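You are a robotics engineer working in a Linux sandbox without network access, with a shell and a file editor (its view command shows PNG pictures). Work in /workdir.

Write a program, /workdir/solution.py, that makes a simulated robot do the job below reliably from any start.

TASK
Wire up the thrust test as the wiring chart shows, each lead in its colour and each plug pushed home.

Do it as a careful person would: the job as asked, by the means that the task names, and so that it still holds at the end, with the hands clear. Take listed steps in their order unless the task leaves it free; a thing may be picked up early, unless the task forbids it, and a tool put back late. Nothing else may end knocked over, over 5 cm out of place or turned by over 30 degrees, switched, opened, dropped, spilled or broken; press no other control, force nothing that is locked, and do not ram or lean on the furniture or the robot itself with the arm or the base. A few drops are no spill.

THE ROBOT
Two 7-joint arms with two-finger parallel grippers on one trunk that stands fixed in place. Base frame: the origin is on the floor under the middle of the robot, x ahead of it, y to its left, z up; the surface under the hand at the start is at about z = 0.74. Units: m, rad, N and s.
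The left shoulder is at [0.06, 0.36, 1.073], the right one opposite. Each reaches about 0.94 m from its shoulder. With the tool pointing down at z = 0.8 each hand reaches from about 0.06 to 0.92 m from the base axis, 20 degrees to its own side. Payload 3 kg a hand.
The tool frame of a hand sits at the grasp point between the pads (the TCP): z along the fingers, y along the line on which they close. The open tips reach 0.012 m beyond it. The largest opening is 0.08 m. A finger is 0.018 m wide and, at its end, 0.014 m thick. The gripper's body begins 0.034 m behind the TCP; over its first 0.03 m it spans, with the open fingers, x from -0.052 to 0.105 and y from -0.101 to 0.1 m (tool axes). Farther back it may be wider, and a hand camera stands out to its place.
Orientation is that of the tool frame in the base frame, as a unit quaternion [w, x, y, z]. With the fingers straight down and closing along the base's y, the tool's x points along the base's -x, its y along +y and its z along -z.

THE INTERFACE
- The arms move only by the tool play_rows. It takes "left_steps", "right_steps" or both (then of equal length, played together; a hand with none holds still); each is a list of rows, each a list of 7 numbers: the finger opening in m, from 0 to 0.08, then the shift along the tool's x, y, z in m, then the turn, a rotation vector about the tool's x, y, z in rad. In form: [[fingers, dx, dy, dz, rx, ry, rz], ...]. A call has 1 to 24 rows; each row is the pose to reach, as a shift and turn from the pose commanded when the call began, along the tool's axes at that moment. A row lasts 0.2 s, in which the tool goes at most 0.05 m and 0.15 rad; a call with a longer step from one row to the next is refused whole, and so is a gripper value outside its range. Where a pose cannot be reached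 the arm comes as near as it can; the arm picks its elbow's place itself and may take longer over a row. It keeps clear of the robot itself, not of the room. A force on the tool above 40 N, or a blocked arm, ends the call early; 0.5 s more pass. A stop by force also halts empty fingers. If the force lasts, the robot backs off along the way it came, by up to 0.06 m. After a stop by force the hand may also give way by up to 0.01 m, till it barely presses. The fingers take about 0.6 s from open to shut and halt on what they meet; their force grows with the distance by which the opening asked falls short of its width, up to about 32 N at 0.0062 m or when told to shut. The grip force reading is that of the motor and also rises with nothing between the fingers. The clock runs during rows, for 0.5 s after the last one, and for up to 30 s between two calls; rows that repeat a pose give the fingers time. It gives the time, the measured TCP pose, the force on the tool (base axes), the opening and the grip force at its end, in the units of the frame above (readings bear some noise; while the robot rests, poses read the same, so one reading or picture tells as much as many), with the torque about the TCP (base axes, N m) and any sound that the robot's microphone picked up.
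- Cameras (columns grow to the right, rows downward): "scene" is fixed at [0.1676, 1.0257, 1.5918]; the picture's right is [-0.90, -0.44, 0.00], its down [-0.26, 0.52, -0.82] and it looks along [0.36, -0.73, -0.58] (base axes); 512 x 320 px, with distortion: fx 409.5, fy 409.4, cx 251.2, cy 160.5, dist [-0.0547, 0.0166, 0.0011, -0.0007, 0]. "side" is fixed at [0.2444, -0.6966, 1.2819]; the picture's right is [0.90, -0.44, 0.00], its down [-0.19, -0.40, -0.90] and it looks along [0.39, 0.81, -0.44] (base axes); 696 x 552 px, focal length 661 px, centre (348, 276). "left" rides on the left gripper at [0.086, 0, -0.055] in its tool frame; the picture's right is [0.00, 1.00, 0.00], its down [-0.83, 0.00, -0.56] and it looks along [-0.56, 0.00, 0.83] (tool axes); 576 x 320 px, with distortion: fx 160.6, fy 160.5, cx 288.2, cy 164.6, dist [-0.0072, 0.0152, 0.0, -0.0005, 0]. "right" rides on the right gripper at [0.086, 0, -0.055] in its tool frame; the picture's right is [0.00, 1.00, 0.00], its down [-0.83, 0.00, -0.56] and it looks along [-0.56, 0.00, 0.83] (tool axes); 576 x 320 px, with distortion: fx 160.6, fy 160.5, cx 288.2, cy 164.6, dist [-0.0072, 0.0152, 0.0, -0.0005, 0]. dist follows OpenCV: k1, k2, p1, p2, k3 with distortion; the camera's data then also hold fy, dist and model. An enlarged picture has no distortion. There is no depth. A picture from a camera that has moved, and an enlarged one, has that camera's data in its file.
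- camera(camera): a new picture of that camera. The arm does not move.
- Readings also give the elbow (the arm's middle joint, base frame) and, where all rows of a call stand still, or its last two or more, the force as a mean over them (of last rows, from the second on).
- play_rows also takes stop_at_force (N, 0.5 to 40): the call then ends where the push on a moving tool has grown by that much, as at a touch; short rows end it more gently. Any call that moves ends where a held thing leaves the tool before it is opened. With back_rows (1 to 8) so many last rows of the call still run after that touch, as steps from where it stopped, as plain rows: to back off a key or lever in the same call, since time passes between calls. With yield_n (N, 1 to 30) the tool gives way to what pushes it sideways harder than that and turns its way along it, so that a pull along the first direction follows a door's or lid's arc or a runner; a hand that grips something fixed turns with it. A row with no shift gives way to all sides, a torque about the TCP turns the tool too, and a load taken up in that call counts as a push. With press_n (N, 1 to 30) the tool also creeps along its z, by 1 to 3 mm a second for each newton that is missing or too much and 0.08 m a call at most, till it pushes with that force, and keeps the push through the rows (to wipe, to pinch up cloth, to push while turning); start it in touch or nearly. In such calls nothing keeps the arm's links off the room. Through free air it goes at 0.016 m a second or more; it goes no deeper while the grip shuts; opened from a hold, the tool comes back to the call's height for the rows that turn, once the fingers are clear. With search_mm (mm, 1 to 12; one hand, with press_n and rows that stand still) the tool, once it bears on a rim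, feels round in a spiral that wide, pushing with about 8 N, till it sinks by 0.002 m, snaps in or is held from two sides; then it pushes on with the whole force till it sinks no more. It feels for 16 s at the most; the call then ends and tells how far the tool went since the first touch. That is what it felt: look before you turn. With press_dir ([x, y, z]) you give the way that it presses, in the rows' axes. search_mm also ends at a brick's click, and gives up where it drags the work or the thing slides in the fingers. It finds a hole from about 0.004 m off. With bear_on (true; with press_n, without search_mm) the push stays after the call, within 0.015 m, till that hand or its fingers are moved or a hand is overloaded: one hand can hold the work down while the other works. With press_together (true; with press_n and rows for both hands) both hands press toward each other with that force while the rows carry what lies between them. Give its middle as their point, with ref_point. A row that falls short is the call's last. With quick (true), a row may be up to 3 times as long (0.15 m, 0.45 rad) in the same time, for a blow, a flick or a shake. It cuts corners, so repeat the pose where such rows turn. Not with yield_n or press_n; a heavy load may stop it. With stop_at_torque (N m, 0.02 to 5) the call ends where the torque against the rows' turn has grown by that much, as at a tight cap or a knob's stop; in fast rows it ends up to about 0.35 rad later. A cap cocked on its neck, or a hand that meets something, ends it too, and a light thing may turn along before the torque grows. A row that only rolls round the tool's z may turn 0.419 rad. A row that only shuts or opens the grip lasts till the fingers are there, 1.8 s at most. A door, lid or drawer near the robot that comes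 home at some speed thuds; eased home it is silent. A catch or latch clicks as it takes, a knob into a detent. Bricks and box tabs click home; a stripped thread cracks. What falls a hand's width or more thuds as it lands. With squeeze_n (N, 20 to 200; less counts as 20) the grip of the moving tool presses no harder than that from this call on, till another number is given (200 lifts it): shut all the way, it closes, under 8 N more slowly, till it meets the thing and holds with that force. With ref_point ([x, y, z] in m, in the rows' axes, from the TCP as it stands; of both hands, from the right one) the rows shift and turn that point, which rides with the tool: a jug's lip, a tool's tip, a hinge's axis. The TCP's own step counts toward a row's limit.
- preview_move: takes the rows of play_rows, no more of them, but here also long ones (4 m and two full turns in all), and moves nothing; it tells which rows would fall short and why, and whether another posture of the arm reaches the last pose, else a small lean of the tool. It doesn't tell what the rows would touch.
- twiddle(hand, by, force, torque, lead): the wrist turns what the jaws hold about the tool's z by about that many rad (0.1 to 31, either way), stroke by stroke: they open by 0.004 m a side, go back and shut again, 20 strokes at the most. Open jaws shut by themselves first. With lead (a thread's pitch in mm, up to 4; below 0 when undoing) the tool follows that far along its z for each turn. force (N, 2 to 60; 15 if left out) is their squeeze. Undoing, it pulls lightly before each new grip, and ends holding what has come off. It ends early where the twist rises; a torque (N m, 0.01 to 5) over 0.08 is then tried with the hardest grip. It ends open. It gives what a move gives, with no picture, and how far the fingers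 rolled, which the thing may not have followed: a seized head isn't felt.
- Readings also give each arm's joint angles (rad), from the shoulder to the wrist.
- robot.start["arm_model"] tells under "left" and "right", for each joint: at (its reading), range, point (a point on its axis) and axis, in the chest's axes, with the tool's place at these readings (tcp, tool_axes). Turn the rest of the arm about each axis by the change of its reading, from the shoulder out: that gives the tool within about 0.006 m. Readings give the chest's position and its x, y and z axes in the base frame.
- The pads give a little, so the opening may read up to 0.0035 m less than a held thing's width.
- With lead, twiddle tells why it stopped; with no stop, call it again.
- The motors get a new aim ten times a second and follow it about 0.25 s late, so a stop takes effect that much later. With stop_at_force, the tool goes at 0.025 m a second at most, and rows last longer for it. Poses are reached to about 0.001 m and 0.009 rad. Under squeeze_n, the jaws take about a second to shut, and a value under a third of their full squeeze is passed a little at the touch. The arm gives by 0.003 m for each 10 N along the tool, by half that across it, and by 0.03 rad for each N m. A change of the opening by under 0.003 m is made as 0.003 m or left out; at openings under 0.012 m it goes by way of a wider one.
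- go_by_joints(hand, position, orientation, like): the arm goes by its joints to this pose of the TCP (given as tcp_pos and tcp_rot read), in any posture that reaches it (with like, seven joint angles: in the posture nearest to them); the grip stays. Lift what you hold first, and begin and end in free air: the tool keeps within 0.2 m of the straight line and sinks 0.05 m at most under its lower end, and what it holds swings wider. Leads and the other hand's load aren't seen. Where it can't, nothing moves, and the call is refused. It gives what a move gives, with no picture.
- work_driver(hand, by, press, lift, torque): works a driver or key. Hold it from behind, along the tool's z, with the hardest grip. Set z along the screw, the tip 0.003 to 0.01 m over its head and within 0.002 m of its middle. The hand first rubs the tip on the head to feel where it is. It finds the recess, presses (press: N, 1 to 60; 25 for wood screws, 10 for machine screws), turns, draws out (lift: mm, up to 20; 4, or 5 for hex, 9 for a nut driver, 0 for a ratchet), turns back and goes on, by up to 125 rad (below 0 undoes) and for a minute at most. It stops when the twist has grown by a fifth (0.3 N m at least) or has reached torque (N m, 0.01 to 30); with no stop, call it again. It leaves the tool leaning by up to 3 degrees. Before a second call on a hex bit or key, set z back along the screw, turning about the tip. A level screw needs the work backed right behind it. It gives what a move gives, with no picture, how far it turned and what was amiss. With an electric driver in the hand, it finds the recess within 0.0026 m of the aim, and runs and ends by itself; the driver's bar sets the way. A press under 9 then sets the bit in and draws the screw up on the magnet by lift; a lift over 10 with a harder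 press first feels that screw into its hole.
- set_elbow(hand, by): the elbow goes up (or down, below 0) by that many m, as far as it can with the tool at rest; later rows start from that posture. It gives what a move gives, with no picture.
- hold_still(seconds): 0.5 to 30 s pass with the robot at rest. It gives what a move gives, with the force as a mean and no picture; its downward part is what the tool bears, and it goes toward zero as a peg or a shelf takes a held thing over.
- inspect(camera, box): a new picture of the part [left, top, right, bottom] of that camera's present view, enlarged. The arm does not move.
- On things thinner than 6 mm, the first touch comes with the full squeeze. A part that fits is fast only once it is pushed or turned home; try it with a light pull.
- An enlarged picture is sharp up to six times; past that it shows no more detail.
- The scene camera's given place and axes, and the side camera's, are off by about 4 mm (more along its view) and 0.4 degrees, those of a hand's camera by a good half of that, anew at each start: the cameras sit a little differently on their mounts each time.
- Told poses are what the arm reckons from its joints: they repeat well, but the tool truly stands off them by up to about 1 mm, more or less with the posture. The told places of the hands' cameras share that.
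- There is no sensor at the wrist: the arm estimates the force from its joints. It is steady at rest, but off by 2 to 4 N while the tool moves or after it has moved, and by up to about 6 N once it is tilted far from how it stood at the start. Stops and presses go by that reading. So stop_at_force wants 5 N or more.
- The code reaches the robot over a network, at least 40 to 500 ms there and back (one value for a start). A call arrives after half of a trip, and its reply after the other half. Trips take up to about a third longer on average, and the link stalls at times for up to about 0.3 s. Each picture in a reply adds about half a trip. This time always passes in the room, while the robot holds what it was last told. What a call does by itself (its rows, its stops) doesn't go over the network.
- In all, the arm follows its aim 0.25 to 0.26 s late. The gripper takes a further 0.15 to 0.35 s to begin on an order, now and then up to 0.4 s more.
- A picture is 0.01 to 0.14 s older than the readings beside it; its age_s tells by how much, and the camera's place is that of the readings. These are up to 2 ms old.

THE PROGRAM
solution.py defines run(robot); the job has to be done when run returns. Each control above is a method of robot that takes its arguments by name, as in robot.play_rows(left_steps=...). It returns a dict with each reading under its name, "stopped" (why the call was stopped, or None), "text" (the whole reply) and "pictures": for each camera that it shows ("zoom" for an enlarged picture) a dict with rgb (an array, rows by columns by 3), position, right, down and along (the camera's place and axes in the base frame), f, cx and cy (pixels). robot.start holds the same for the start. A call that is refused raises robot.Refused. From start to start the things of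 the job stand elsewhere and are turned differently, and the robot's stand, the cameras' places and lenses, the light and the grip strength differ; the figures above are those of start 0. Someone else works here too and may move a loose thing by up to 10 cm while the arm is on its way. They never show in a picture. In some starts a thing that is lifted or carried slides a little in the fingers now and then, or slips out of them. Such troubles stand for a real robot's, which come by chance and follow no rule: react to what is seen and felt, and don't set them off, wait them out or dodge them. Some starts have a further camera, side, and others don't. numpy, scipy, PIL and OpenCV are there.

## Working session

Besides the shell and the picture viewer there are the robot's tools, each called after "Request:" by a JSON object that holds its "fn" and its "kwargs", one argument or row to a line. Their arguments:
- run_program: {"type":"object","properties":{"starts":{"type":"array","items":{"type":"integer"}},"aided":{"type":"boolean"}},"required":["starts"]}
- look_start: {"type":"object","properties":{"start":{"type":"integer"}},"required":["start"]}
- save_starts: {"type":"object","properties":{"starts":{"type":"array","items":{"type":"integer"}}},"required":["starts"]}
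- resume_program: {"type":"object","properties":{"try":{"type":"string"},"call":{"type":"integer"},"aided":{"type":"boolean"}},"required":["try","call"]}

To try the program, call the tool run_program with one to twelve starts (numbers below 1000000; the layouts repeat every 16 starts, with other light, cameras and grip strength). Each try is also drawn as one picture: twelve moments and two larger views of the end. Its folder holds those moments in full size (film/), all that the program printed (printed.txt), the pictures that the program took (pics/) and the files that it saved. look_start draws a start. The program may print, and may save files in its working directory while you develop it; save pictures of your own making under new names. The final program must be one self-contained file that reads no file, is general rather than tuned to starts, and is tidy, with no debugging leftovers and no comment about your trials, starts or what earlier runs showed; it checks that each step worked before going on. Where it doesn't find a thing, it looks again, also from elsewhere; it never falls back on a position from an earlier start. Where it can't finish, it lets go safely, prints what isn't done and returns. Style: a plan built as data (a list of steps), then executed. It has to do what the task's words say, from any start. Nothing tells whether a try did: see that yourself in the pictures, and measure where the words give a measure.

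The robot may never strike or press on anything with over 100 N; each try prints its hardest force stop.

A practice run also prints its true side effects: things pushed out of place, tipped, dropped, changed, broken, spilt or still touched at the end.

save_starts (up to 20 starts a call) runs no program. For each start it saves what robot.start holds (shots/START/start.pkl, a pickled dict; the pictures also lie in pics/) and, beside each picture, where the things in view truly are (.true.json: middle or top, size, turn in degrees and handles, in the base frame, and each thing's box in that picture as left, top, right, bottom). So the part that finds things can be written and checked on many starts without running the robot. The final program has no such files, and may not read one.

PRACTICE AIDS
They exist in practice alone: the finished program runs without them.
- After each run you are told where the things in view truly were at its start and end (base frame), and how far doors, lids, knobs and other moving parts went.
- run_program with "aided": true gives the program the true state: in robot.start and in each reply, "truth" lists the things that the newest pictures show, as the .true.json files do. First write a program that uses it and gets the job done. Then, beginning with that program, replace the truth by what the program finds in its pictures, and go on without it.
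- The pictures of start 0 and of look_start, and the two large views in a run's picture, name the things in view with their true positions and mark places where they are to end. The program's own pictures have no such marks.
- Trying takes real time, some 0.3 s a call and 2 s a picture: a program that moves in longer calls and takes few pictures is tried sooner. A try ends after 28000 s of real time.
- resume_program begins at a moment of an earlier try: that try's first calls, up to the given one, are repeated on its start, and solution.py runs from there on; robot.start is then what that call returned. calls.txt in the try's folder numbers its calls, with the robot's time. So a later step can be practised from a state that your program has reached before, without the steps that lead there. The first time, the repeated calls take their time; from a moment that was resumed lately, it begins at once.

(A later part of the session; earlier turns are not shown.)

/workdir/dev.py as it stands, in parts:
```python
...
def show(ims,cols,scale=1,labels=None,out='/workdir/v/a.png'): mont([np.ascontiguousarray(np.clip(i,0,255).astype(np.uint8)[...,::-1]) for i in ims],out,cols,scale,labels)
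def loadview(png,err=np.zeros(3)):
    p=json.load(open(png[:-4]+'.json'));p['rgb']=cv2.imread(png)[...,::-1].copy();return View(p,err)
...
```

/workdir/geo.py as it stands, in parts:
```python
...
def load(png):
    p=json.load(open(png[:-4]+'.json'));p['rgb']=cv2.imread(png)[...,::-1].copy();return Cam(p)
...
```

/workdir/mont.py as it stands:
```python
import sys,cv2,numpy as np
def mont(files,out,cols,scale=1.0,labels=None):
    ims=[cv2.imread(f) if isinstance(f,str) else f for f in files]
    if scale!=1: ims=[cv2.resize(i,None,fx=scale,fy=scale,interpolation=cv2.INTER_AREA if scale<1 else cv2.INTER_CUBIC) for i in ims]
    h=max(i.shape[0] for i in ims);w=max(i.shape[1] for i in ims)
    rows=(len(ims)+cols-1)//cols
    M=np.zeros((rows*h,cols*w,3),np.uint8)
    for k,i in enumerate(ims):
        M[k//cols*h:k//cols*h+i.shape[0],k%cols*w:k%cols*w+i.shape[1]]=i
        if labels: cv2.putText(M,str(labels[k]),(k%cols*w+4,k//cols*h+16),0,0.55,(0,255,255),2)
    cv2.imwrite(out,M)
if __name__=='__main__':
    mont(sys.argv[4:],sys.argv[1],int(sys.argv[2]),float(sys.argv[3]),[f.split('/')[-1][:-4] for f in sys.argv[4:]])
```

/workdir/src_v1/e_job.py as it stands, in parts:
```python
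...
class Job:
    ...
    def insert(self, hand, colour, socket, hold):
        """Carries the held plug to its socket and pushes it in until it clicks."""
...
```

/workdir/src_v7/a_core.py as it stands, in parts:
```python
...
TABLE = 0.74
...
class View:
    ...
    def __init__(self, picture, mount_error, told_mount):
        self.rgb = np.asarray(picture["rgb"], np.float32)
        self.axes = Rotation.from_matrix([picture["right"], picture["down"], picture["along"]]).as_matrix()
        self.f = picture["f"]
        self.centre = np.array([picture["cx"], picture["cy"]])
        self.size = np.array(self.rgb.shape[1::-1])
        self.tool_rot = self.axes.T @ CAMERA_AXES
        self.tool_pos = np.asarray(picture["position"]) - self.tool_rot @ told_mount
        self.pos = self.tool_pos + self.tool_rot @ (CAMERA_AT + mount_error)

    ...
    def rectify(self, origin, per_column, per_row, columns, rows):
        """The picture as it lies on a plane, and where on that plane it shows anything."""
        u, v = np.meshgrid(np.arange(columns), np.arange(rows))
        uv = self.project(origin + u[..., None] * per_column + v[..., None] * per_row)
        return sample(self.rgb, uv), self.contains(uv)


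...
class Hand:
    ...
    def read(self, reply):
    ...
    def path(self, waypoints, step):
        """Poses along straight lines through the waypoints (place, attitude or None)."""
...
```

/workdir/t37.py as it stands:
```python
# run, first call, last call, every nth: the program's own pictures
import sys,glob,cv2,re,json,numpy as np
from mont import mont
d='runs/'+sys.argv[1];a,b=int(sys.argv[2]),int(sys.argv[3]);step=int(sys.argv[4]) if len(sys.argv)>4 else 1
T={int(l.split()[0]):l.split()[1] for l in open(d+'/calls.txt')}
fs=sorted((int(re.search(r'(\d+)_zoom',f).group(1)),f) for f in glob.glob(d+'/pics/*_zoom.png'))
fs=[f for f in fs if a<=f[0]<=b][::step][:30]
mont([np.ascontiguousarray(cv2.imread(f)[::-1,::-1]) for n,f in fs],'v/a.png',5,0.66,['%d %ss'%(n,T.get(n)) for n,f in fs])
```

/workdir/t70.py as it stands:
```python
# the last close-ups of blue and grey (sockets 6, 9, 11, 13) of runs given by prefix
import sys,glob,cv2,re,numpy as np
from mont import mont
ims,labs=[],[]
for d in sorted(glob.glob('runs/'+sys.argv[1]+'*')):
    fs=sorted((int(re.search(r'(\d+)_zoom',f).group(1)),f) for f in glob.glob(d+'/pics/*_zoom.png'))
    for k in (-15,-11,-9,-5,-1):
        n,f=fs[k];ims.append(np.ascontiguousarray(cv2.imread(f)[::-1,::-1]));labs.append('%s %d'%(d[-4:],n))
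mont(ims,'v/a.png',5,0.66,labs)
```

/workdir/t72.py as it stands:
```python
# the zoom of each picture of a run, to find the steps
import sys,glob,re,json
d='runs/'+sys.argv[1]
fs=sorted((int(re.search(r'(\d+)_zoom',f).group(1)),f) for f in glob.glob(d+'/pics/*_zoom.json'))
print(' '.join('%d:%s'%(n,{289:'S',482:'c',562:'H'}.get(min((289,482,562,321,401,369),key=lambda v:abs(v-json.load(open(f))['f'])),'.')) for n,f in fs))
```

View /workdir/v/a.png

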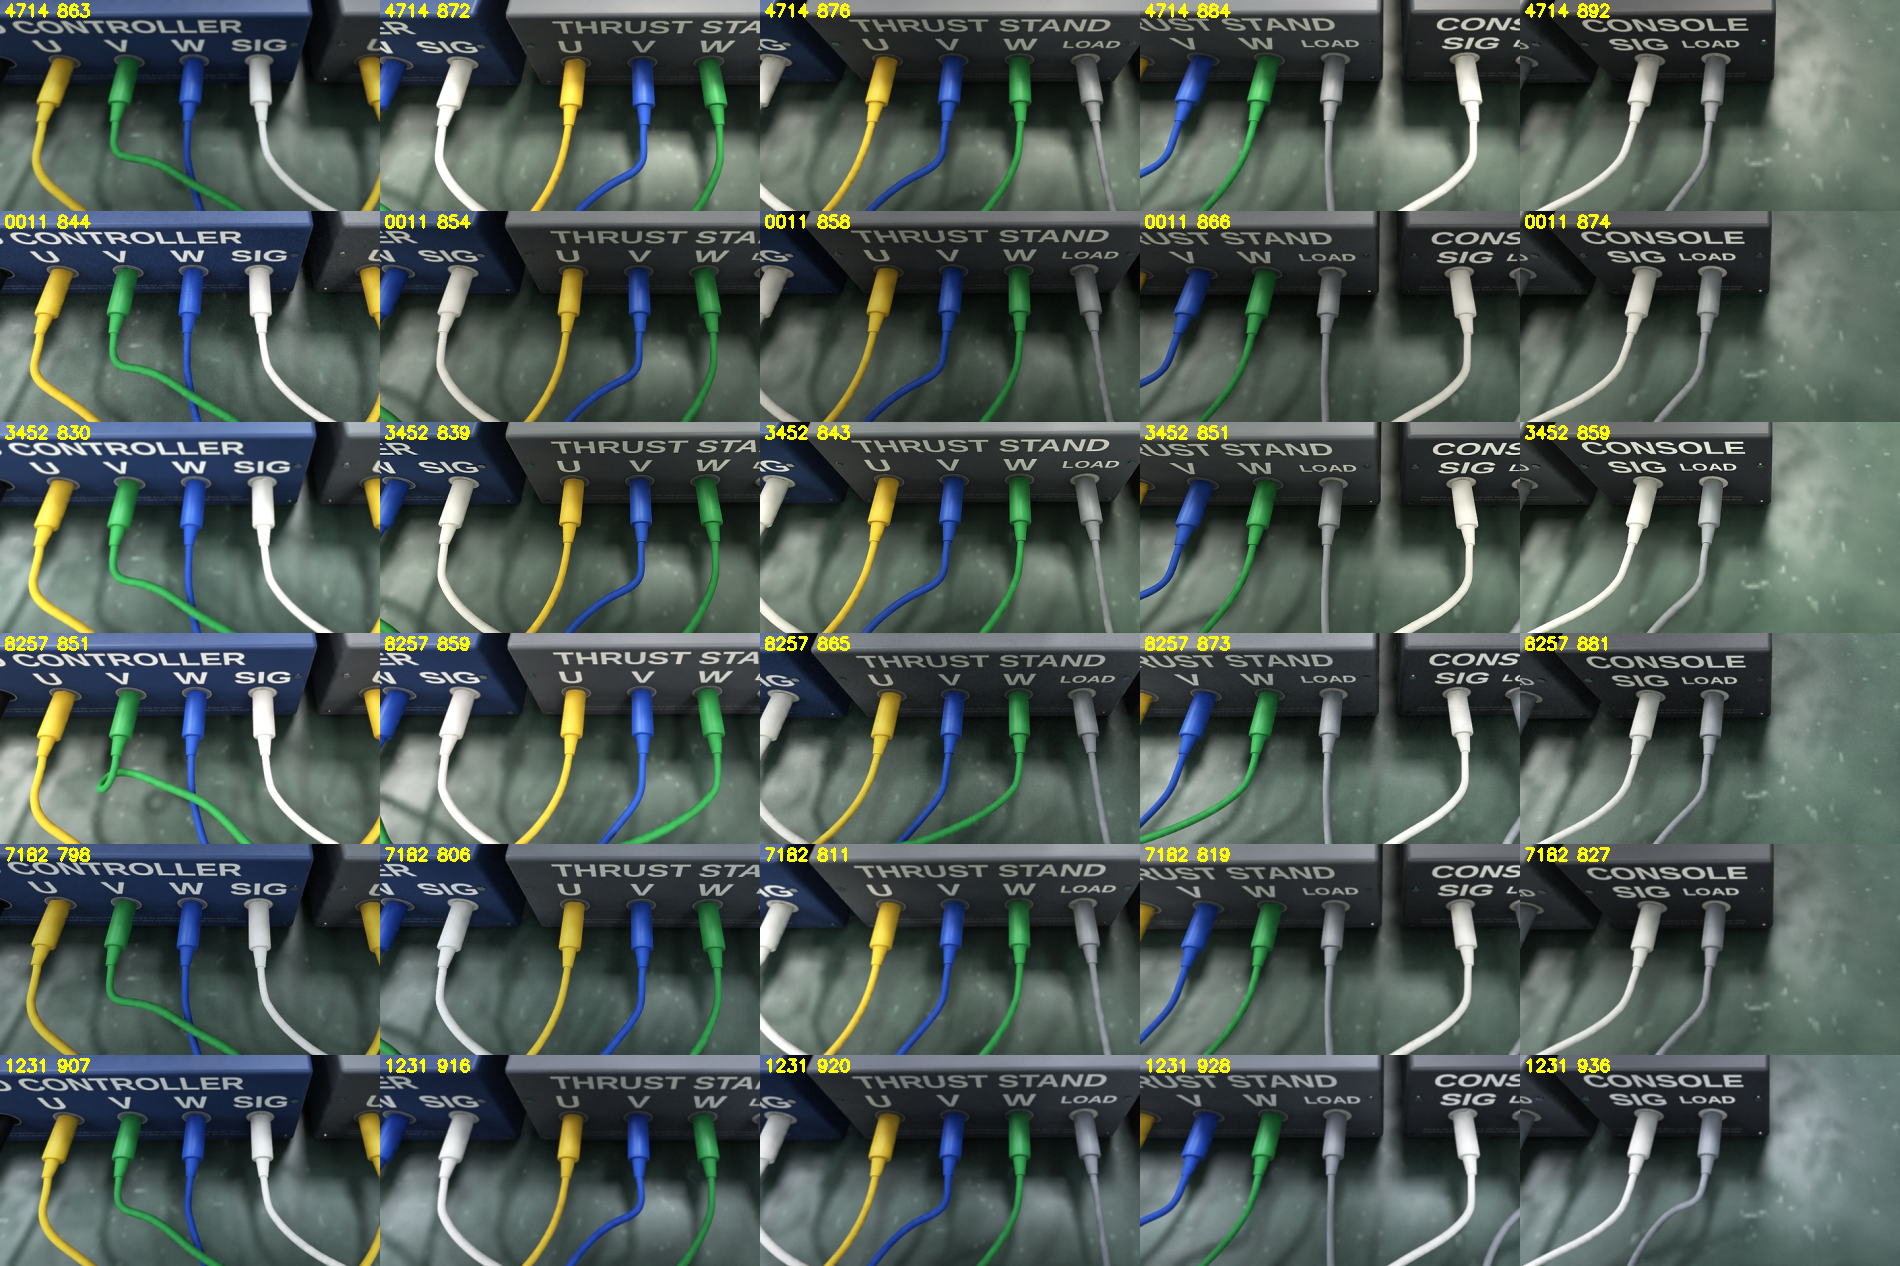

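```bash
cd /workdir && python3 t37.py 033_start901231 483 615 && cp v/a.png v/b.png; python3 t37.py 033_start264714 106 340 | true; python3 - <<'EOF'
import glob,cv2,re,numpy as np,sys
sys.path.insert(0,'/workdir')
from mont import mont
d='/workdir/runs/033_start264714/pics/%03d_zoom.png'
ns=[106,108,125,127,129,137,139,156,158,302,308,310,313,317,319,324,326,328,332,334]
mont([np.ascontiguousarray(cv2.imread(d%n)[::-1,::-1]) for n in ns],'/workdir/v/a.png',5,0.66,[str(n) for n in ns])
EOF
```

```text
(no output)
```

View /workdir/v/b.png

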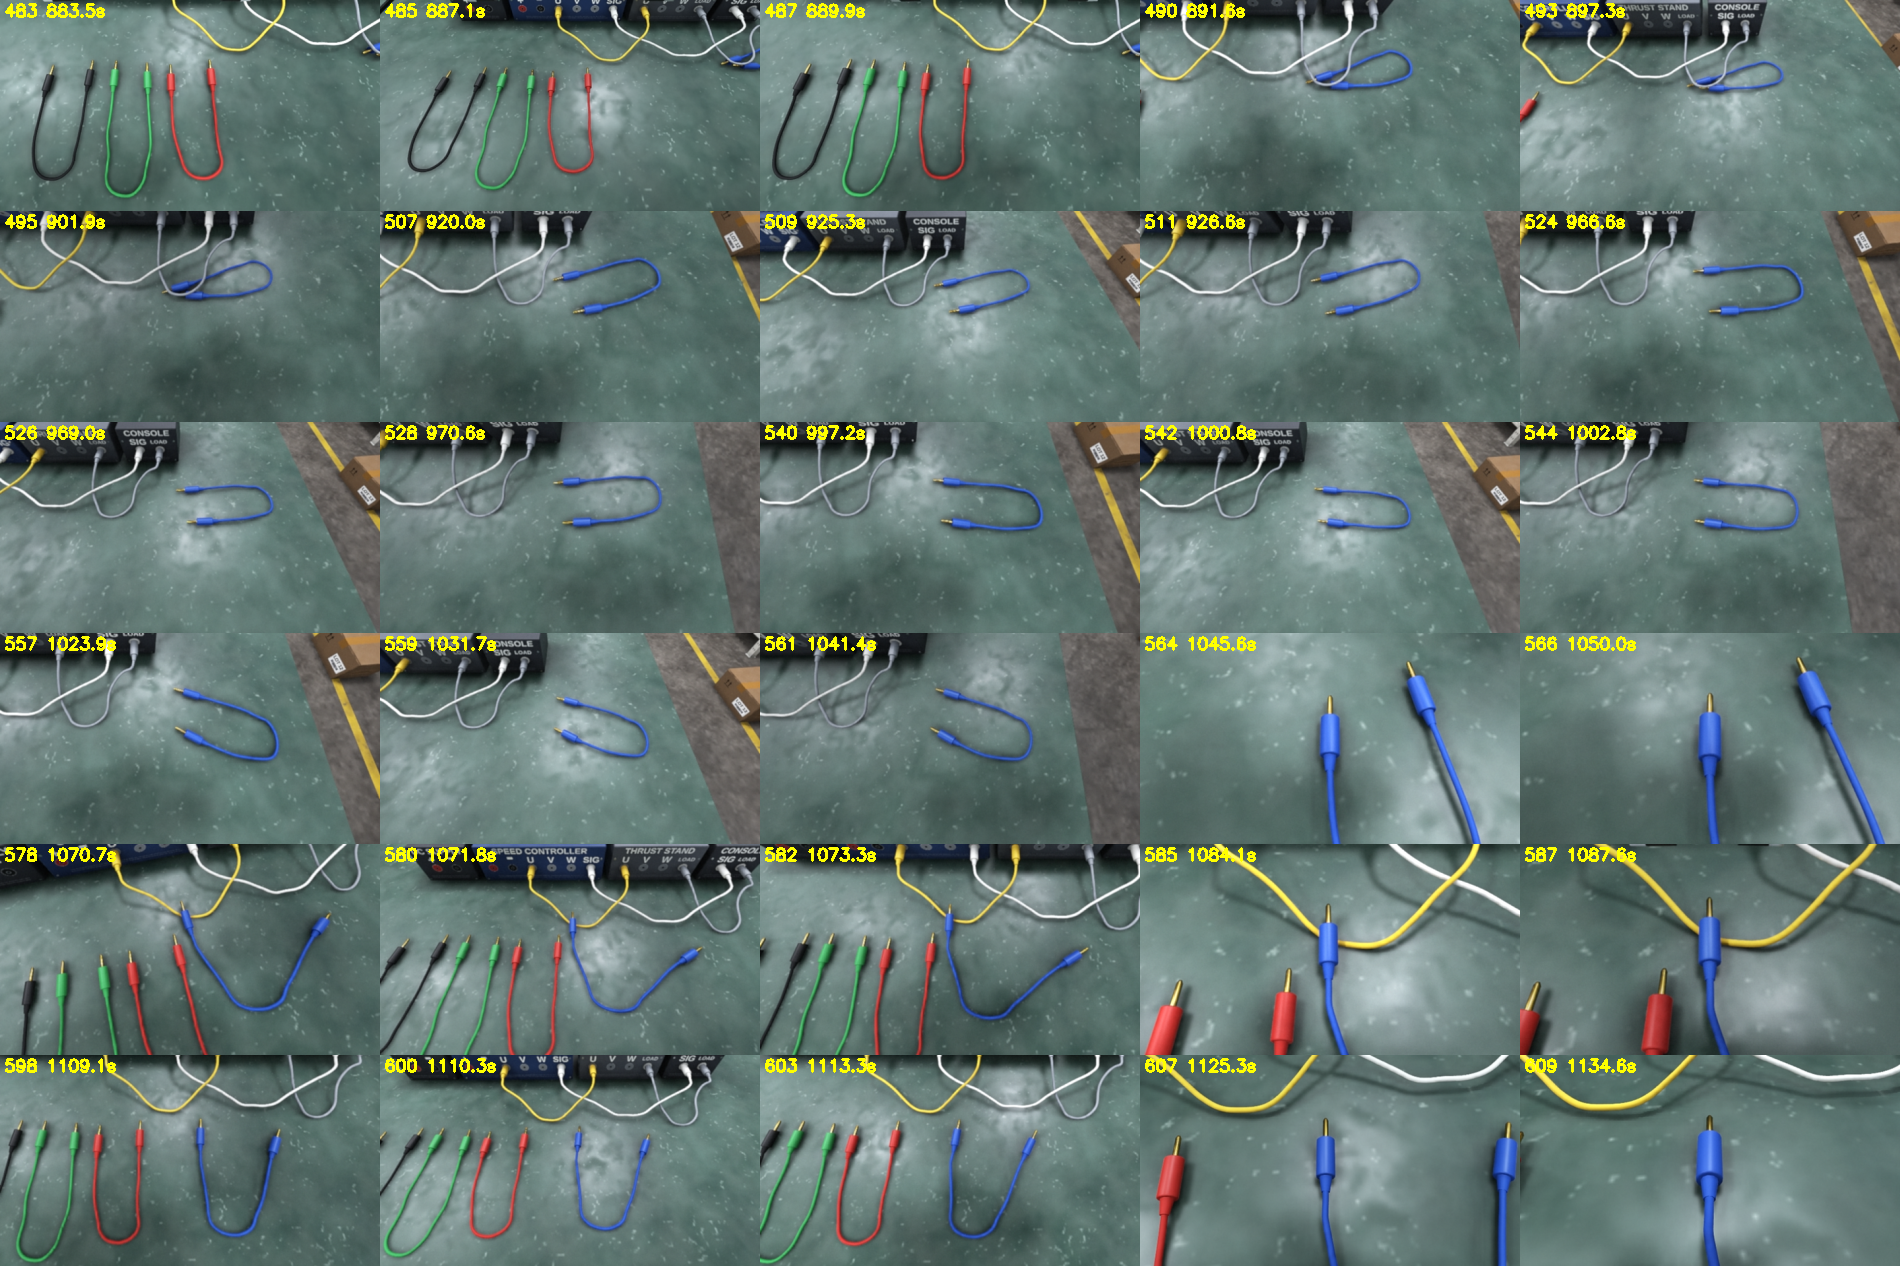

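View /workdir/v/a.png

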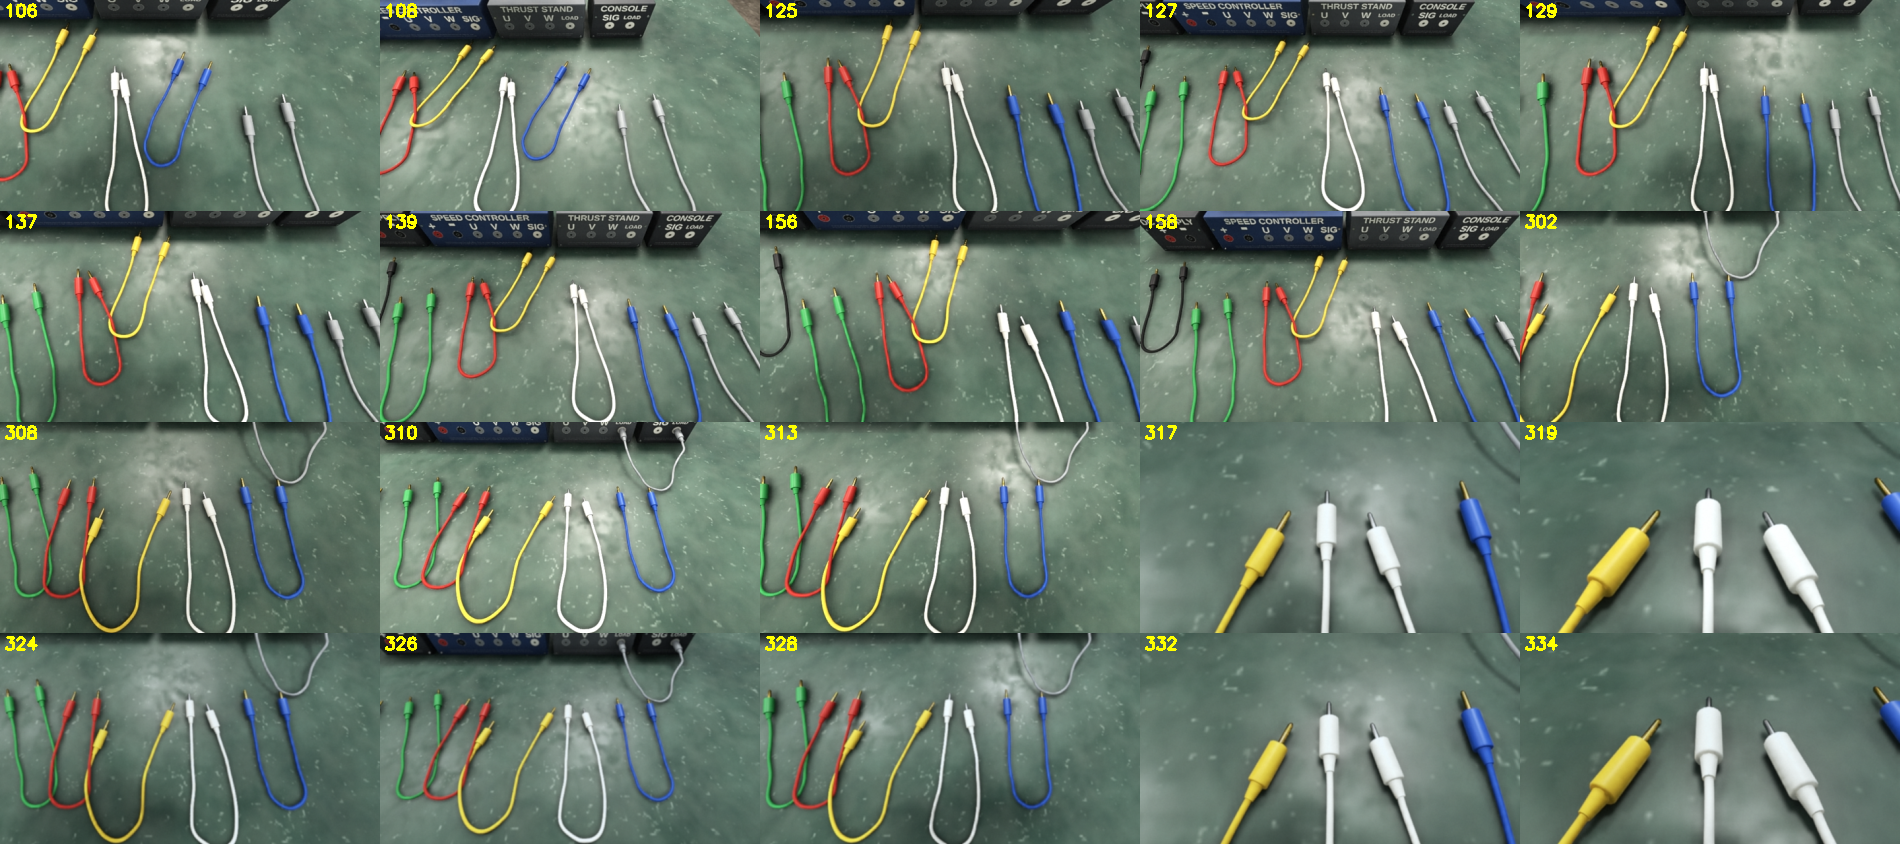

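```bash
cd /workdir && cat > t79.py <<'EOF'
from dev import *
ims=[]
for d in ('033_start901231','033_start77182','030_start3012','033_start523452'):
    out=np.zeros((500,900,3),np.float32);
    for cam in ('scene','right','left'):
        f='runs/%s/pics/000_%s.png'%(d,cam);v=loadview(f);v.pos=np.array(json.load(open(f[:-4]+'.json'))['position'])
        rgb,ok=v.rectify(np.array([1.1,0.95,TABLE]),-Y*0.002,-X*0.002,900,500)
        if cam=='scene': out=rgb*ok[...,None]
        elif cam=='right': out[:,520:]=(rgb*ok[...,None])[:,520:]
    out=np.ascontiguousarray(out)
    for x in np.arange(0.2,1.01,0.1): cv2.putText(out,'%.1f'%x,(0,int((1.1-x)/0.002)+4),0,0.4,(255,255,0));cv2.line(out,(30,int((1.1-x)/0.002)),(900,int((1.1-x)/0.002)),(120,120,0))
    for y in np.arange(-0.8,0.91,0.1): cv2.putText(out,'%.1f'%y,(int((0.95-y)/0.002)-10,12),0,0.4,(255,255,0));cv2.line(out,(int((0.95-y)/0.002),15),(int((0.95-y)/0.002),500),(120,120,0))
    ims.append(out)
show(ims,2,1)
EOF
python3 t79.py
```

```text
(no output)
```

View /workdir/v/a.png

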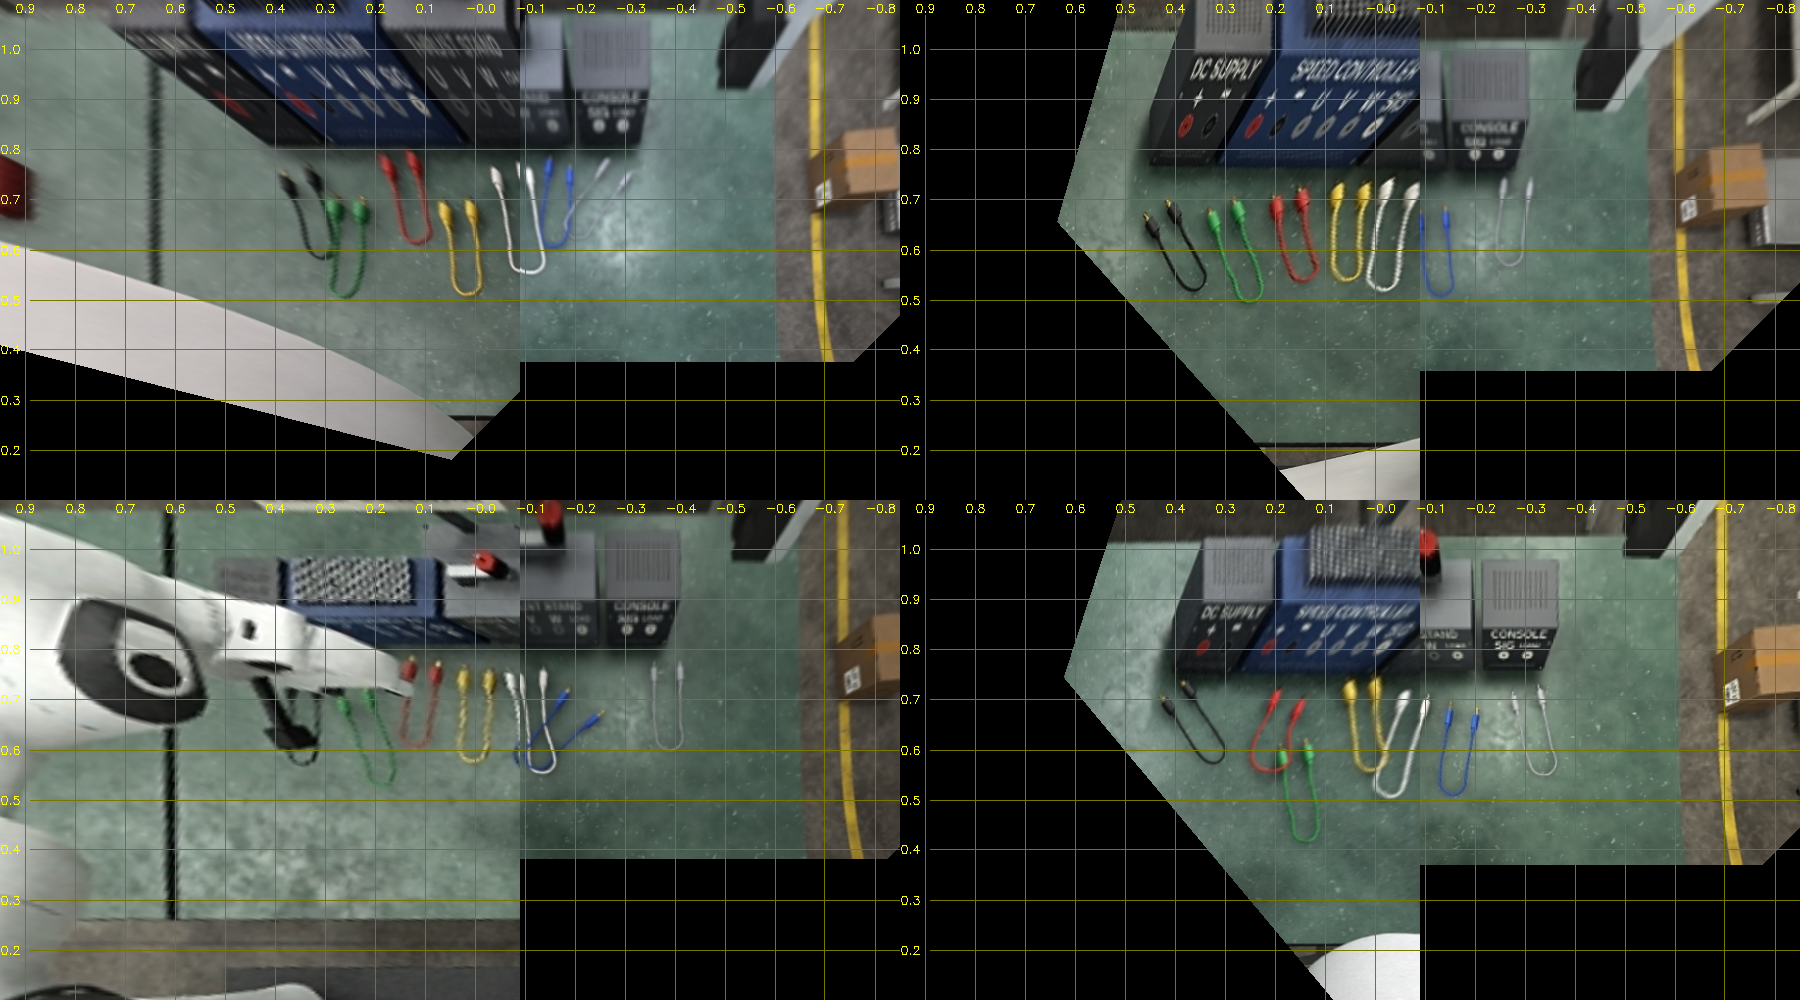

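Request:
{"fn": "run_program", "kwargs": {
  "starts": [120004,355001,781010,46007,590005,872013,213000,999006]
}}

```text
start 120004: the program ran to its end; ended at 1605 s after 816 calls; force stops 0; side effects: none; picture: runs/034_start120004/film.png
truly, at the start (base frame, m): black lead middle [0.629, 0.33, 0.743]; black plug middle [0.724, 0.35, 0.746], turned -94.0 degrees; black plug middle [0.72, 0.298, 0.746], turned -94.0 degrees; green lead middle [0.597, 0.189, 0.742]; green plug middle [0.688, 0.245, 0.746], turned -73.0 degrees; green plug middle [0.704, 0.195, 0.746], turned -73.0 degrees; red lead middle [0.664, 0.104, 0.743]; red plug middle [0.761, 0.112, 0.746], turned -101.0 degrees; red plug middle [0.751, 0.061, 0.746], turned -101.0 degrees; yellow lead middle [0.641, -0.009, 0.742]; yellow plug middle [0.742, 0.007, 0.746], turned -96.0 degrees; yellow plug middle [0.736, -0.045, 0.746], turned -96.0 degrees; white lead middle [0.627, -0.122, 0.743]; white plug middle [0.735, -0.087, 0.746], turned -81.0 degrees; white plug middle [0.741, -0.132, 0.746], turned -92.0 degrees; blue lead middle [0.611, -0.142, 0.745]
truly, at the end (base frame, m): black lead middle [0.714, 0.214, 0.762]; black plug middle [0.8, 0.283, 0.78], turned -90.0 degrees; black plug middle [0.8, 0.16, 0.78], turned -90.0 degrees; green lead middle [0.726, -0.056, 0.768]; green plug middle [0.8, 0.073, 0.78], turned -90.0 degrees; green plug middle [0.8, -0.171, 0.78], turned -90.0 degrees; red lead middle [0.713, 0.269, 0.762]; red plug middle [0.8, 0.326, 0.78], turned -90.0 degrees; red plug middle [0.8, 0.202, 0.78], turned -90.0 degrees; yellow lead middle [0.721, 0.012, 0.762]; yellow plug middle [0.8, 0.116, 0.78], turned -90.0 degrees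; yellow plug middle [0.8, -0.085, 0.78], turned -90.0 degrees; white lead middle [0.723, -0.155, 0.763]; white plug middle [0.798, -0.013, 0.78], turned -90.0 degrees; white plug middle [0.798, -0.298, 0.78], turned -91.0 degrees; blue lead middle [0.72, -0.042, 0.763]
All plugs are home.

start 355001: the program ran to its end; ended at 1573 s after 763 calls; force stops 0; side effects: none; picture: runs/034_start355001/film.png
truly, at the start (base frame, m): black lead middle [0.493, 0.331, 0.743]; black plug middle [0.581, 0.372, 0.746], turned -80.0 degrees; black plug middle [0.59, 0.321, 0.746], turned -80.0 degrees; green lead middle [0.511, 0.212, 0.742]; green plug middle [0.599, 0.272, 0.746], turned -69.0 degrees; green plug middle [0.618, 0.224, 0.746], turned -69.0 degrees; red lead middle [0.513, 0.125, 0.743]; red plug middle [0.603, 0.163, 0.746], turned -83.0 degrees; red plug middle [0.609, 0.111, 0.746], turned -83.0 degrees; yellow lead middle [0.622, 0.0, 0.742]; yellow plug middle [0.708, 0.055, 0.746], turned -72.0 degrees; yellow plug middle [0.724, 0.006, 0.746], turned -74.0 degrees; white lead middle [0.548, -0.064, 0.742]; white plug middle [0.667, -0.076, 0.746], turned -107.0 degrees; white plug middle [0.647, -0.094, 0.746], turned -92.0 degrees; blue lead middle [0.626, -0.22, 0.743]
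truly, at the end (base frame, m): black lead middle [0.665, 0.264, 0.762]; black plug middle [0.75, 0.333, 0.78], turned -90.0 degrees; black plug middle [0.75, 0.209, 0.78], turned -90.0 degrees; green lead middle [0.676, -0.005, 0.768]; green plug middle [0.75, 0.123, 0.78], turned -90.0 degrees; green plug middle [0.75, -0.122, 0.78], turned -90.0 degrees; red lead middle [0.663, 0.319, 0.762]; red plug middle [0.75, 0.376, 0.78], turned -90.0 degrees; red plug middle [0.75, 0.252, 0.78], turned -90.0 degrees; yellow lead middle [0.67, 0.063, 0.761]; yellow plug middle [0.75, 0.166, 0.78], turned -90.0 degrees; yellow plug middle [0.75, -0.036, 0.78], turned -90.0 degrees; white lead middle [0.672, -0.105, 0.763]; white plug middle [0.748, 0.037, 0.78], turned -89.0 degrees; white plug middle [0.748, -0.248, 0.78], turned -91.0 degrees; blue lead middle [0.671, 0.011, 0.762]
All plugs are home.

start 781010: the program ran to its end; ended at 1486 s after 788 calls; force stops 0; side effects: none; picture: runs/034_start781010/film.png
truly, at the start (base frame, m): black lead middle [0.643, 0.389, 0.743]; black plug middle [0.713, 0.456, 0.746], turned -61.0 degrees; black plug middle [0.739, 0.41, 0.746], turned -64.0 degrees; green lead middle [0.655, 0.342, 0.745]; green plug middle [0.764, 0.326, 0.746], turned -109.0 degrees; green plug middle [0.74, 0.283, 0.746], turned -109.0 degrees; red lead middle [0.598, 0.192, 0.743]; red plug middle [0.685, 0.233, 0.746], turned -80.0 degrees; red plug middle [0.694, 0.182, 0.746], turned -80.0 degrees; yellow lead middle [0.612, 0.079, 0.742]; yellow plug middle [0.703, 0.124, 0.746], turned -79.0 degrees; yellow plug middle [0.714, 0.073, 0.746], turned -79.0 degrees; white lead middle [0.63, -0.024, 0.742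]; white plug middle [0.73, 0.03, 0.746], turned -75.0 degrees; white plug middle [0.744, -0.02, 0.746], turned -75.0 degrees; blue lead middle [0.621, -0.101, 0.743]
truly, at the end (base frame, m): black lead middle [0.715, 0.313, 0.761]; black plug middle [0.8, 0.383, 0.78], turned -90.0 degrees; black plug middle [0.8, 0.259, 0.78], turned -90.0 degrees; green lead middle [0.726, 0.045, 0.768]; green plug middle [0.8, 0.173, 0.78], turned -90.0 degrees; green plug middle [0.8, -0.072, 0.78], turned -90.0 degrees; red lead middle [0.713, 0.369, 0.763]; red plug middle [0.8, 0.426, 0.78], turned -90.0 degrees; red plug middle [0.8, 0.302, 0.78], turned -90.0 degrees; yellow lead middle [0.72, 0.112, 0.761]; yellow plug middle [0.8, 0.216, 0.78], turned -90.0 degrees; yellow plug middle [0.8, 0.014, 0.78], turned -90.0 degrees; white lead middle [0.722, -0.055, 0.763]; white plug middle [0.798, 0.087, 0.78], turned -90.0 degrees; white plug middle [0.798, -0.198, 0.78], turned -91.0 degrees; blue lead middle [0.718, 0.054, 0.762]
All plugs are home.

start 46007: the program ran to its end; ended at 1369 s after 723 calls; force stops 0; side effects: none; picture: runs/034_start46007/film.png
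truly, at the start (base frame, m): black lead middle [0.541, 0.426, 0.743]; black plug middle [0.635, 0.404, 0.746], turned -118.0 degrees; black plug middle [0.611, 0.358, 0.746], turned -118.0 degrees; green lead middle [0.59, 0.309, 0.742]; green plug middle [0.697, 0.345, 0.746], turned -82.0 degrees; green plug middle [0.689, 0.3, 0.746], turned -82.0 degrees; red lead middle [0.606, 0.24, 0.743]; red plug middle [0.704, 0.244, 0.746], turned -100.0 degrees; red plug middle [0.692, 0.195, 0.746], turned -105.0 degrees; yellow lead middle [0.542, 0.088, 0.742]; yellow plug middle [0.642, 0.107, 0.746], turned -94.0 degrees; yellow plug middle [0.638, 0.055, 0.746], turned -94.0 degrees; white lead middle [0.615, -0.045, 0.742]; white plug middle [0.711, 0.019, 0.746], turned -70.0 degrees; white plug middle [0.729, -0.03, 0.746], turned -70.0 degrees; blue lead middle [0.604, -0.134, 0.743]
truly, at the end (base frame, m): black lead middle [0.663, 0.317, 0.761]; black plug middle [0.75, 0.383, 0.78], turned -90.0 degrees; black plug middle [0.75, 0.259, 0.78], turned -90.0 degrees; green lead middle [0.676, 0.044, 0.768]; green plug middle [0.75, 0.173, 0.78], turned -90.0 degrees; green plug middle [0.75, -0.072, 0.78], turned -90.0 degrees; red lead middle [0.663, 0.369, 0.762]; red plug middle [0.75, 0.426, 0.78], turned -90.0 degrees; red plug middle [0.75, 0.302, 0.78], turned -90.0 degrees; yellow lead middle [0.672, 0.111, 0.761]; yellow plug middle [0.75, 0.216, 0.78], turned -90.0 degrees; yellow plug middle [0.75, 0.014, 0.78], turned -90.0 degrees; white lead middle [0.673, -0.055, 0.762]; white plug middle [0.748, 0.087, 0.78], turned -90.0 degrees; white plug middle [0.748, -0.198, 0.78], turned -91.0 degrees; blue lead middle [0.668, 0.054, 0.762]
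All plugs are home.

start 590005: the program ran to its end; ended at 1481 s after 783 calls; force stops 0; side effects: none; picture: runs/034_start590005/film.png
truly, at the start (base frame, m): black lead middle [0.573, 0.358, 0.743]; black plug middle [0.669, 0.372, 0.746], turned -97.0 degrees; black plug middle [0.663, 0.32, 0.746], turned -97.0 degrees; green lead middle [0.575, 0.211, 0.742]; green plug middle [0.67, 0.259, 0.746], turned -77.0 degrees; green plug middle [0.682, 0.208, 0.746], turned -77.0 degrees; red lead middle [0.657, 0.177, 0.744]; red plug middle [0.755, 0.197, 0.746], turned -104.0 degrees; red plug middle [0.742, 0.147, 0.746], turned -104.0 degrees; yellow lead middle [0.615, 0.001, 0.742]; yellow plug middle [0.706, 0.054, 0.746], turned -70.0 degrees; yellow plug middle [0.715, 0.004, 0.746], turned -74.0 degrees; white lead middle [0.621, -0.072, 0.742]; white plug middle [0.731, -0.04, 0.746], turned -84.0 degrees; white plug middle [0.735, -0.091, 0.746], turned -87.0 degrees; blue lead middle [0.607, -0.136, 0.744]
truly, at the end (base frame, m): black lead middle [0.713, 0.268, 0.761]; black plug middle [0.8, 0.333, 0.78], turned -90.0 degrees; black plug middle [0.8, 0.209, 0.78], turned -90.0 degrees; green lead middle [0.726, -0.002, 0.767]; green plug middle [0.8, 0.123, 0.78], turned -90.0 degrees; green plug middle [0.8, -0.122, 0.78], turned -90.0 degrees; red lead middle [0.714, 0.31, 0.764]; red plug middle [0.8, 0.376, 0.78], turned -90.0 degrees; red plug middle [0.8, 0.252, 0.78], turned -90.0 degrees; yellow lead middle [0.721, 0.062, 0.762]; yellow plug middle [0.8, 0.166, 0.78], turned -90.0 degrees; yellow plug middle [0.8, -0.036, 0.78], turned -90.0 degrees; white lead middle [0.721, -0.106, 0.765];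 white plug middle [0.798, 0.037, 0.78], turned -89.0 degrees; white plug middle [0.798, -0.248, 0.78], turned -91.0 degrees; blue lead middle [0.721, 0.011, 0.762]
All plugs are home.

start 872013: the program ran to its end; ended at 1584 s after 849 calls; force stops 1, the hardest at 40 N; side effects: none; picture: runs/034_start872013/film.png
truly, at the start (base frame, m): black lead middle [0.559, 0.425, 0.743]; black plug middle [0.631, 0.491, 0.746], turned -62.0 degrees; black plug middle [0.655, 0.445, 0.746], turned -62.0 degrees; green lead middle [0.542, 0.355, 0.742]; green plug middle [0.648, 0.365, 0.746], turned -99.0 degrees; green plug middle [0.64, 0.314, 0.746], turned -99.0 degrees; red lead middle [0.515, 0.261, 0.744]; red plug middle [0.613, 0.253, 0.747], turned -108.0 degrees; red plug middle [0.591, 0.203, 0.746], turned -112.0 degrees; yellow lead middle [0.623, 0.252, 0.742]; yellow plug middle [0.72, 0.222, 0.746], turned -123.0 degrees; yellow plug middle [0.693, 0.178, 0.746], turned -121.0 degrees; white lead middle [0.603, 0.031, 0.742]; white plug middle [0.714, 0.06, 0.746], turned -89.0 degrees; white plug middle [0.716, 0.008, 0.746], turned -89.0 degrees; blue lead middle [0.592, -0.109, 0.743]
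truly, at the end (base frame, m): black lead middle [0.664, 0.364, 0.763]; black plug middle [0.75, 0.434, 0.78], turned -90.0 degrees; black plug middle [0.75, 0.31, 0.78], turned -90.0 degrees; green lead middle [0.676, 0.094, 0.767]; green plug middle [0.75, 0.224, 0.78], turned -90.0 degrees; green plug middle [0.75, -0.021, 0.78], turned -90.0 degrees; red lead middle [0.664, 0.407, 0.764]; red plug middle [0.75, 0.477, 0.78], turned -90.0 degrees; red plug middle [0.75, 0.353, 0.78], turned -90.0 degrees; yellow lead middle [0.671, 0.163, 0.762]; yellow plug middle [0.75, 0.266, 0.78], turned -90.0 degrees; yellow plug middle [0.75, 0.065, 0.78], turned -90.0 degrees; white lead middle [0.672, -0.005, 0.763]; white plug middle [0.748, 0.137, 0.78], turned -89.0 degrees; white plug middle [0.748, -0.148, 0.78], turned -90.0 degrees; blue lead middle [0.668, 0.104, 0.761]
Setback: the hand met something on its way down to the yellow lead.
All plugs are home.

start 213000: the program ran to its end; ended at 1520 s after 797 calls; force stops 0; side effects: none; picture: runs/034_start213000/film.png
truly, at the start (base frame, m): black lead middle [0.622, 0.429, 0.743]; black plug middle [0.718, 0.414, 0.746], turned -114.0 degrees; black plug middle [0.697, 0.367, 0.746], turned -114.0 degrees; green lead middle [0.518, 0.295, 0.742]; green plug middle [0.624, 0.287, 0.746], turned -108.0 degrees; green plug middle [0.608, 0.238, 0.746], turned -108.0 degrees; red lead middle [0.551, 0.152, 0.743]; red plug middle [0.645, 0.176, 0.746], turned -91.0 degrees; red plug middle [0.644, 0.124, 0.746], turned -91.0 degrees; yellow lead middle [0.617, 0.034, 0.742]; yellow plug middle [0.707, 0.081, 0.746], turned -77.0 degrees; yellow plug middle [0.719, 0.03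, 0.746], turned -77.0 degrees; white lead middle [0.547, -0.07, 0.742]; white plug middle [0.661, -0.054, 0.746], turned -96.0 degrees; white plug middle [0.656, -0.106, 0.746], turned -96.0 degrees; blue lead middle [0.557, -0.156, 0.743]
truly, at the end (base frame, m): black lead middle [0.665, 0.264, 0.762]; black plug middle [0.75, 0.333, 0.78], turned -90.0 degrees; black plug middle [0.75, 0.209, 0.78], turned -90.0 degrees; green lead middle [0.676, -0.006, 0.767]; green plug middle [0.75, 0.123, 0.78], turned -90.0 degrees; green plug middle [0.75, -0.122, 0.78], turned -90.0 degrees; red lead middle [0.663, 0.318, 0.763]; red plug middle [0.75, 0.376, 0.78], turned -90.0 degrees; red plug middle [0.75, 0.252, 0.78], turned -90.0 degrees; yellow lead middle [0.67, 0.062, 0.761]; yellow plug middle [0.75, 0.166, 0.78], turned -90.0 degrees; yellow plug middle [0.75, -0.036, 0.78], turned -90.0 degrees; white lead middle [0.672, -0.105, 0.764]; white plug middle [0.748, 0.037, 0.78], turned -89.0 degrees; white plug middle [0.748, -0.248, 0.78], turned -91.0 degrees; blue lead middle [0.67, 0.008, 0.763]
All plugs are home.

start 999006: the program ran to its end; ended at 1372 s after 767 calls; force stops 0; side effects: none; picture: runs/034_start999006/film.png
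truly, at the start (base frame, m): black lead middle [0.568, 0.39, 0.743]; black plug middle [0.633, 0.462, 0.746], turned -57.0 degrees; black plug middle [0.661, 0.418, 0.746], turned -57.0 degrees; green lead middle [0.559, 0.275, 0.742]; green plug middle [0.644, 0.339, 0.746], turned -67.0 degrees; green plug middle [0.665, 0.291, 0.746], turned -67.0 degrees; red lead middle [0.591, 0.163, 0.743]; red plug middle [0.674, 0.215, 0.746], turned -74.0 degrees; red plug middle [0.688, 0.165, 0.746], turned -74.0 degrees; yellow lead middle [0.6, 0.067, 0.742]; yellow plug middle [0.699, 0.095, 0.746], turned -89.0 degrees; yellow plug middle [0.699, 0.043, 0.746], turned -89.0 degrees; white lead middle [0.592, -0.012, 0.742]; white plug middle [0.706, -0.001, 0.746], turned -98.0 degrees; white plug middle [0.699, -0.053, 0.746], turned -98.0 degrees; blue lead middle [0.568, -0.124, 0.743]
truly, at the end (base frame, m): black lead middle [0.664, 0.315, 0.762]; black plug middle [0.75, 0.383, 0.78], turned -90.0 degrees; black plug middle [0.75, 0.259, 0.78], turned -90.0 degrees; green lead middle [0.676, 0.045, 0.768]; green plug middle [0.75, 0.173, 0.78], turned -90.0 degrees; green plug middle [0.75, -0.072, 0.78], turned -90.0 degrees; red lead middle [0.663, 0.368, 0.762]; red plug middle [0.75, 0.426, 0.78], turned -90.0 degrees; red plug middle [0.75, 0.302, 0.78], turned -90.0 degrees; yellow lead middle [0.672, 0.11, 0.761]; yellow plug middle [0.75, 0.216, 0.78], turned -90.0 degrees; yellow plug middle [0.75, 0.014, 0.78], turned -90.0 degrees; white lead middle [0.672, -0.055, 0.764]; white plug middle [0.748, 0.087, 0.78], turned -89.0 degrees; white plug middle [0.748, -0.198, 0.78], turned -91.0 degrees; blue lead middle [0.668, 0.054, 0.762]
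All plugs are home.
```

```bash
cd /workdir && python3 t70.py 034; python3 t72.py 034_start872013; for d in runs/03[0234]_*; do python3 t72.py ${d#runs/} | python3 -c "
import sys
t=[x.split(':')[1] for x in sys.stdin.read().split()];s=''.join(t)
import re
print('$d', s.count('H'), [len(m.group(1)) for m in re.finditer('H(c+)',s)])"; done
```

```text
3:. 7:. 9:c 10:c 14:c 15:c 19:. 21:. 23:. 26:. 28:. 30:. 36:. 38:. 41:. 43:. 45:. 47:. 51:. 54:S 56:S 58:S 61:S 63:S 65:S 69:S 72:S 74:S 77:S 79:S 81:S 84:S 86:S 88:S 104:S 106:S 108:S 123:S 125:S 128:S 144:S 146:S 148:S 163:S 165:S 167:S 169:S 172:S 174:S 188:S 190:S 192:S 207:S 209:S 211:S 215:c 217:c 222:H 237:S 239:S 241:S 244:c 246:c 259:S 261:S 263:S 266:c 268:c 274:H 290:c 292:c 308:c 310:c 312:S 314:S 317:S 319:S 321:S 323:S 327:c 329:c 335:H 349:S 351:S 353:S 356:c 358:c 370:S 372:S 374:S 379:c 381:c 386:H 401:S 403:S 405:S 407:S 409:S 411:S 414:S 416:S 418:S 421:c 423:c 435:S 437:S 439:S 442:c 444:c 449:H 463:S 465:S 467:S 470:c 472:c 478:S 480:S 482:S 495:S 497:S 499:S 502:c 504:c 510:H 524:S 526:S 528:S 530:S 532:S 534:S 537:c 539:c 545:H 558:S 560:S 562:S 565:c 567:c 574:H 587:S 589:S 591:S 594:c 596:c 602:H 615:S 617:S 619:S 622:c 624:c 636:S 638:S 640:S 643:c 645:c 650:H 664:S 666:S 668:S 670:S 672:S 674:S 677:c 679:c 692:S 694:S 696:S 699:c 701:c 706:H 722:S 724:S 726:S 729:c 731:c 743:S 745:S 747:S 750:c 752:c 757:H 771:S 773:S 775:S 777:S 779:S 781:S 784:c 786:c 791:H 804:S 806:S 808:S 811:c 813:c 825:S 827:S 829:S 832:c 834:c 840:H 855:c 857:c 859:c 861:c 863:c 865:c 867:c 869:c 871:c 873:c 875:c 877:c 879:c 881:c 883:c 885:c 887:c 889:c 891:c 893:c 896:c 898:c 900:c 902:c 904:c 906:c 908:c 910:c
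runs/030_start3009 14 [28]
runs/030_start3010 14 [6, 32]
runs/030_start3012 14 [28]
runs/030_start3014 14 [28]
runs/030_start3018 14 [28]
runs/030_start3021 14 [28]
runs/032_start3024 14 [28]
runs/032_start3027 14 [4, 28]
runs/032_start3029 14 [28]
runs/032_start3031 14 [28]
runs/032_start3032 14 [28]
runs/032_start3033 14 [28]
runs/033_start264714 14 [28]
runs/033_start410011 14 [28]
runs/033_start523452 14 [28]
runs/033_start638257 14 [28]
runs/033_start77182 14 [28]
runs/033_start901231 14 [28]
runs/034_start120004 14 [28]
runs/034_start213000 14 [28]
runs/034_start355001 14 [28]
runs/034_start46007 14 [28]
runs/034_start590005 14 [28]
runs/034_start781010 14 [28]
runs/034_start872013 14 [4, 28]
runs/034_start999006 14 [28]
```

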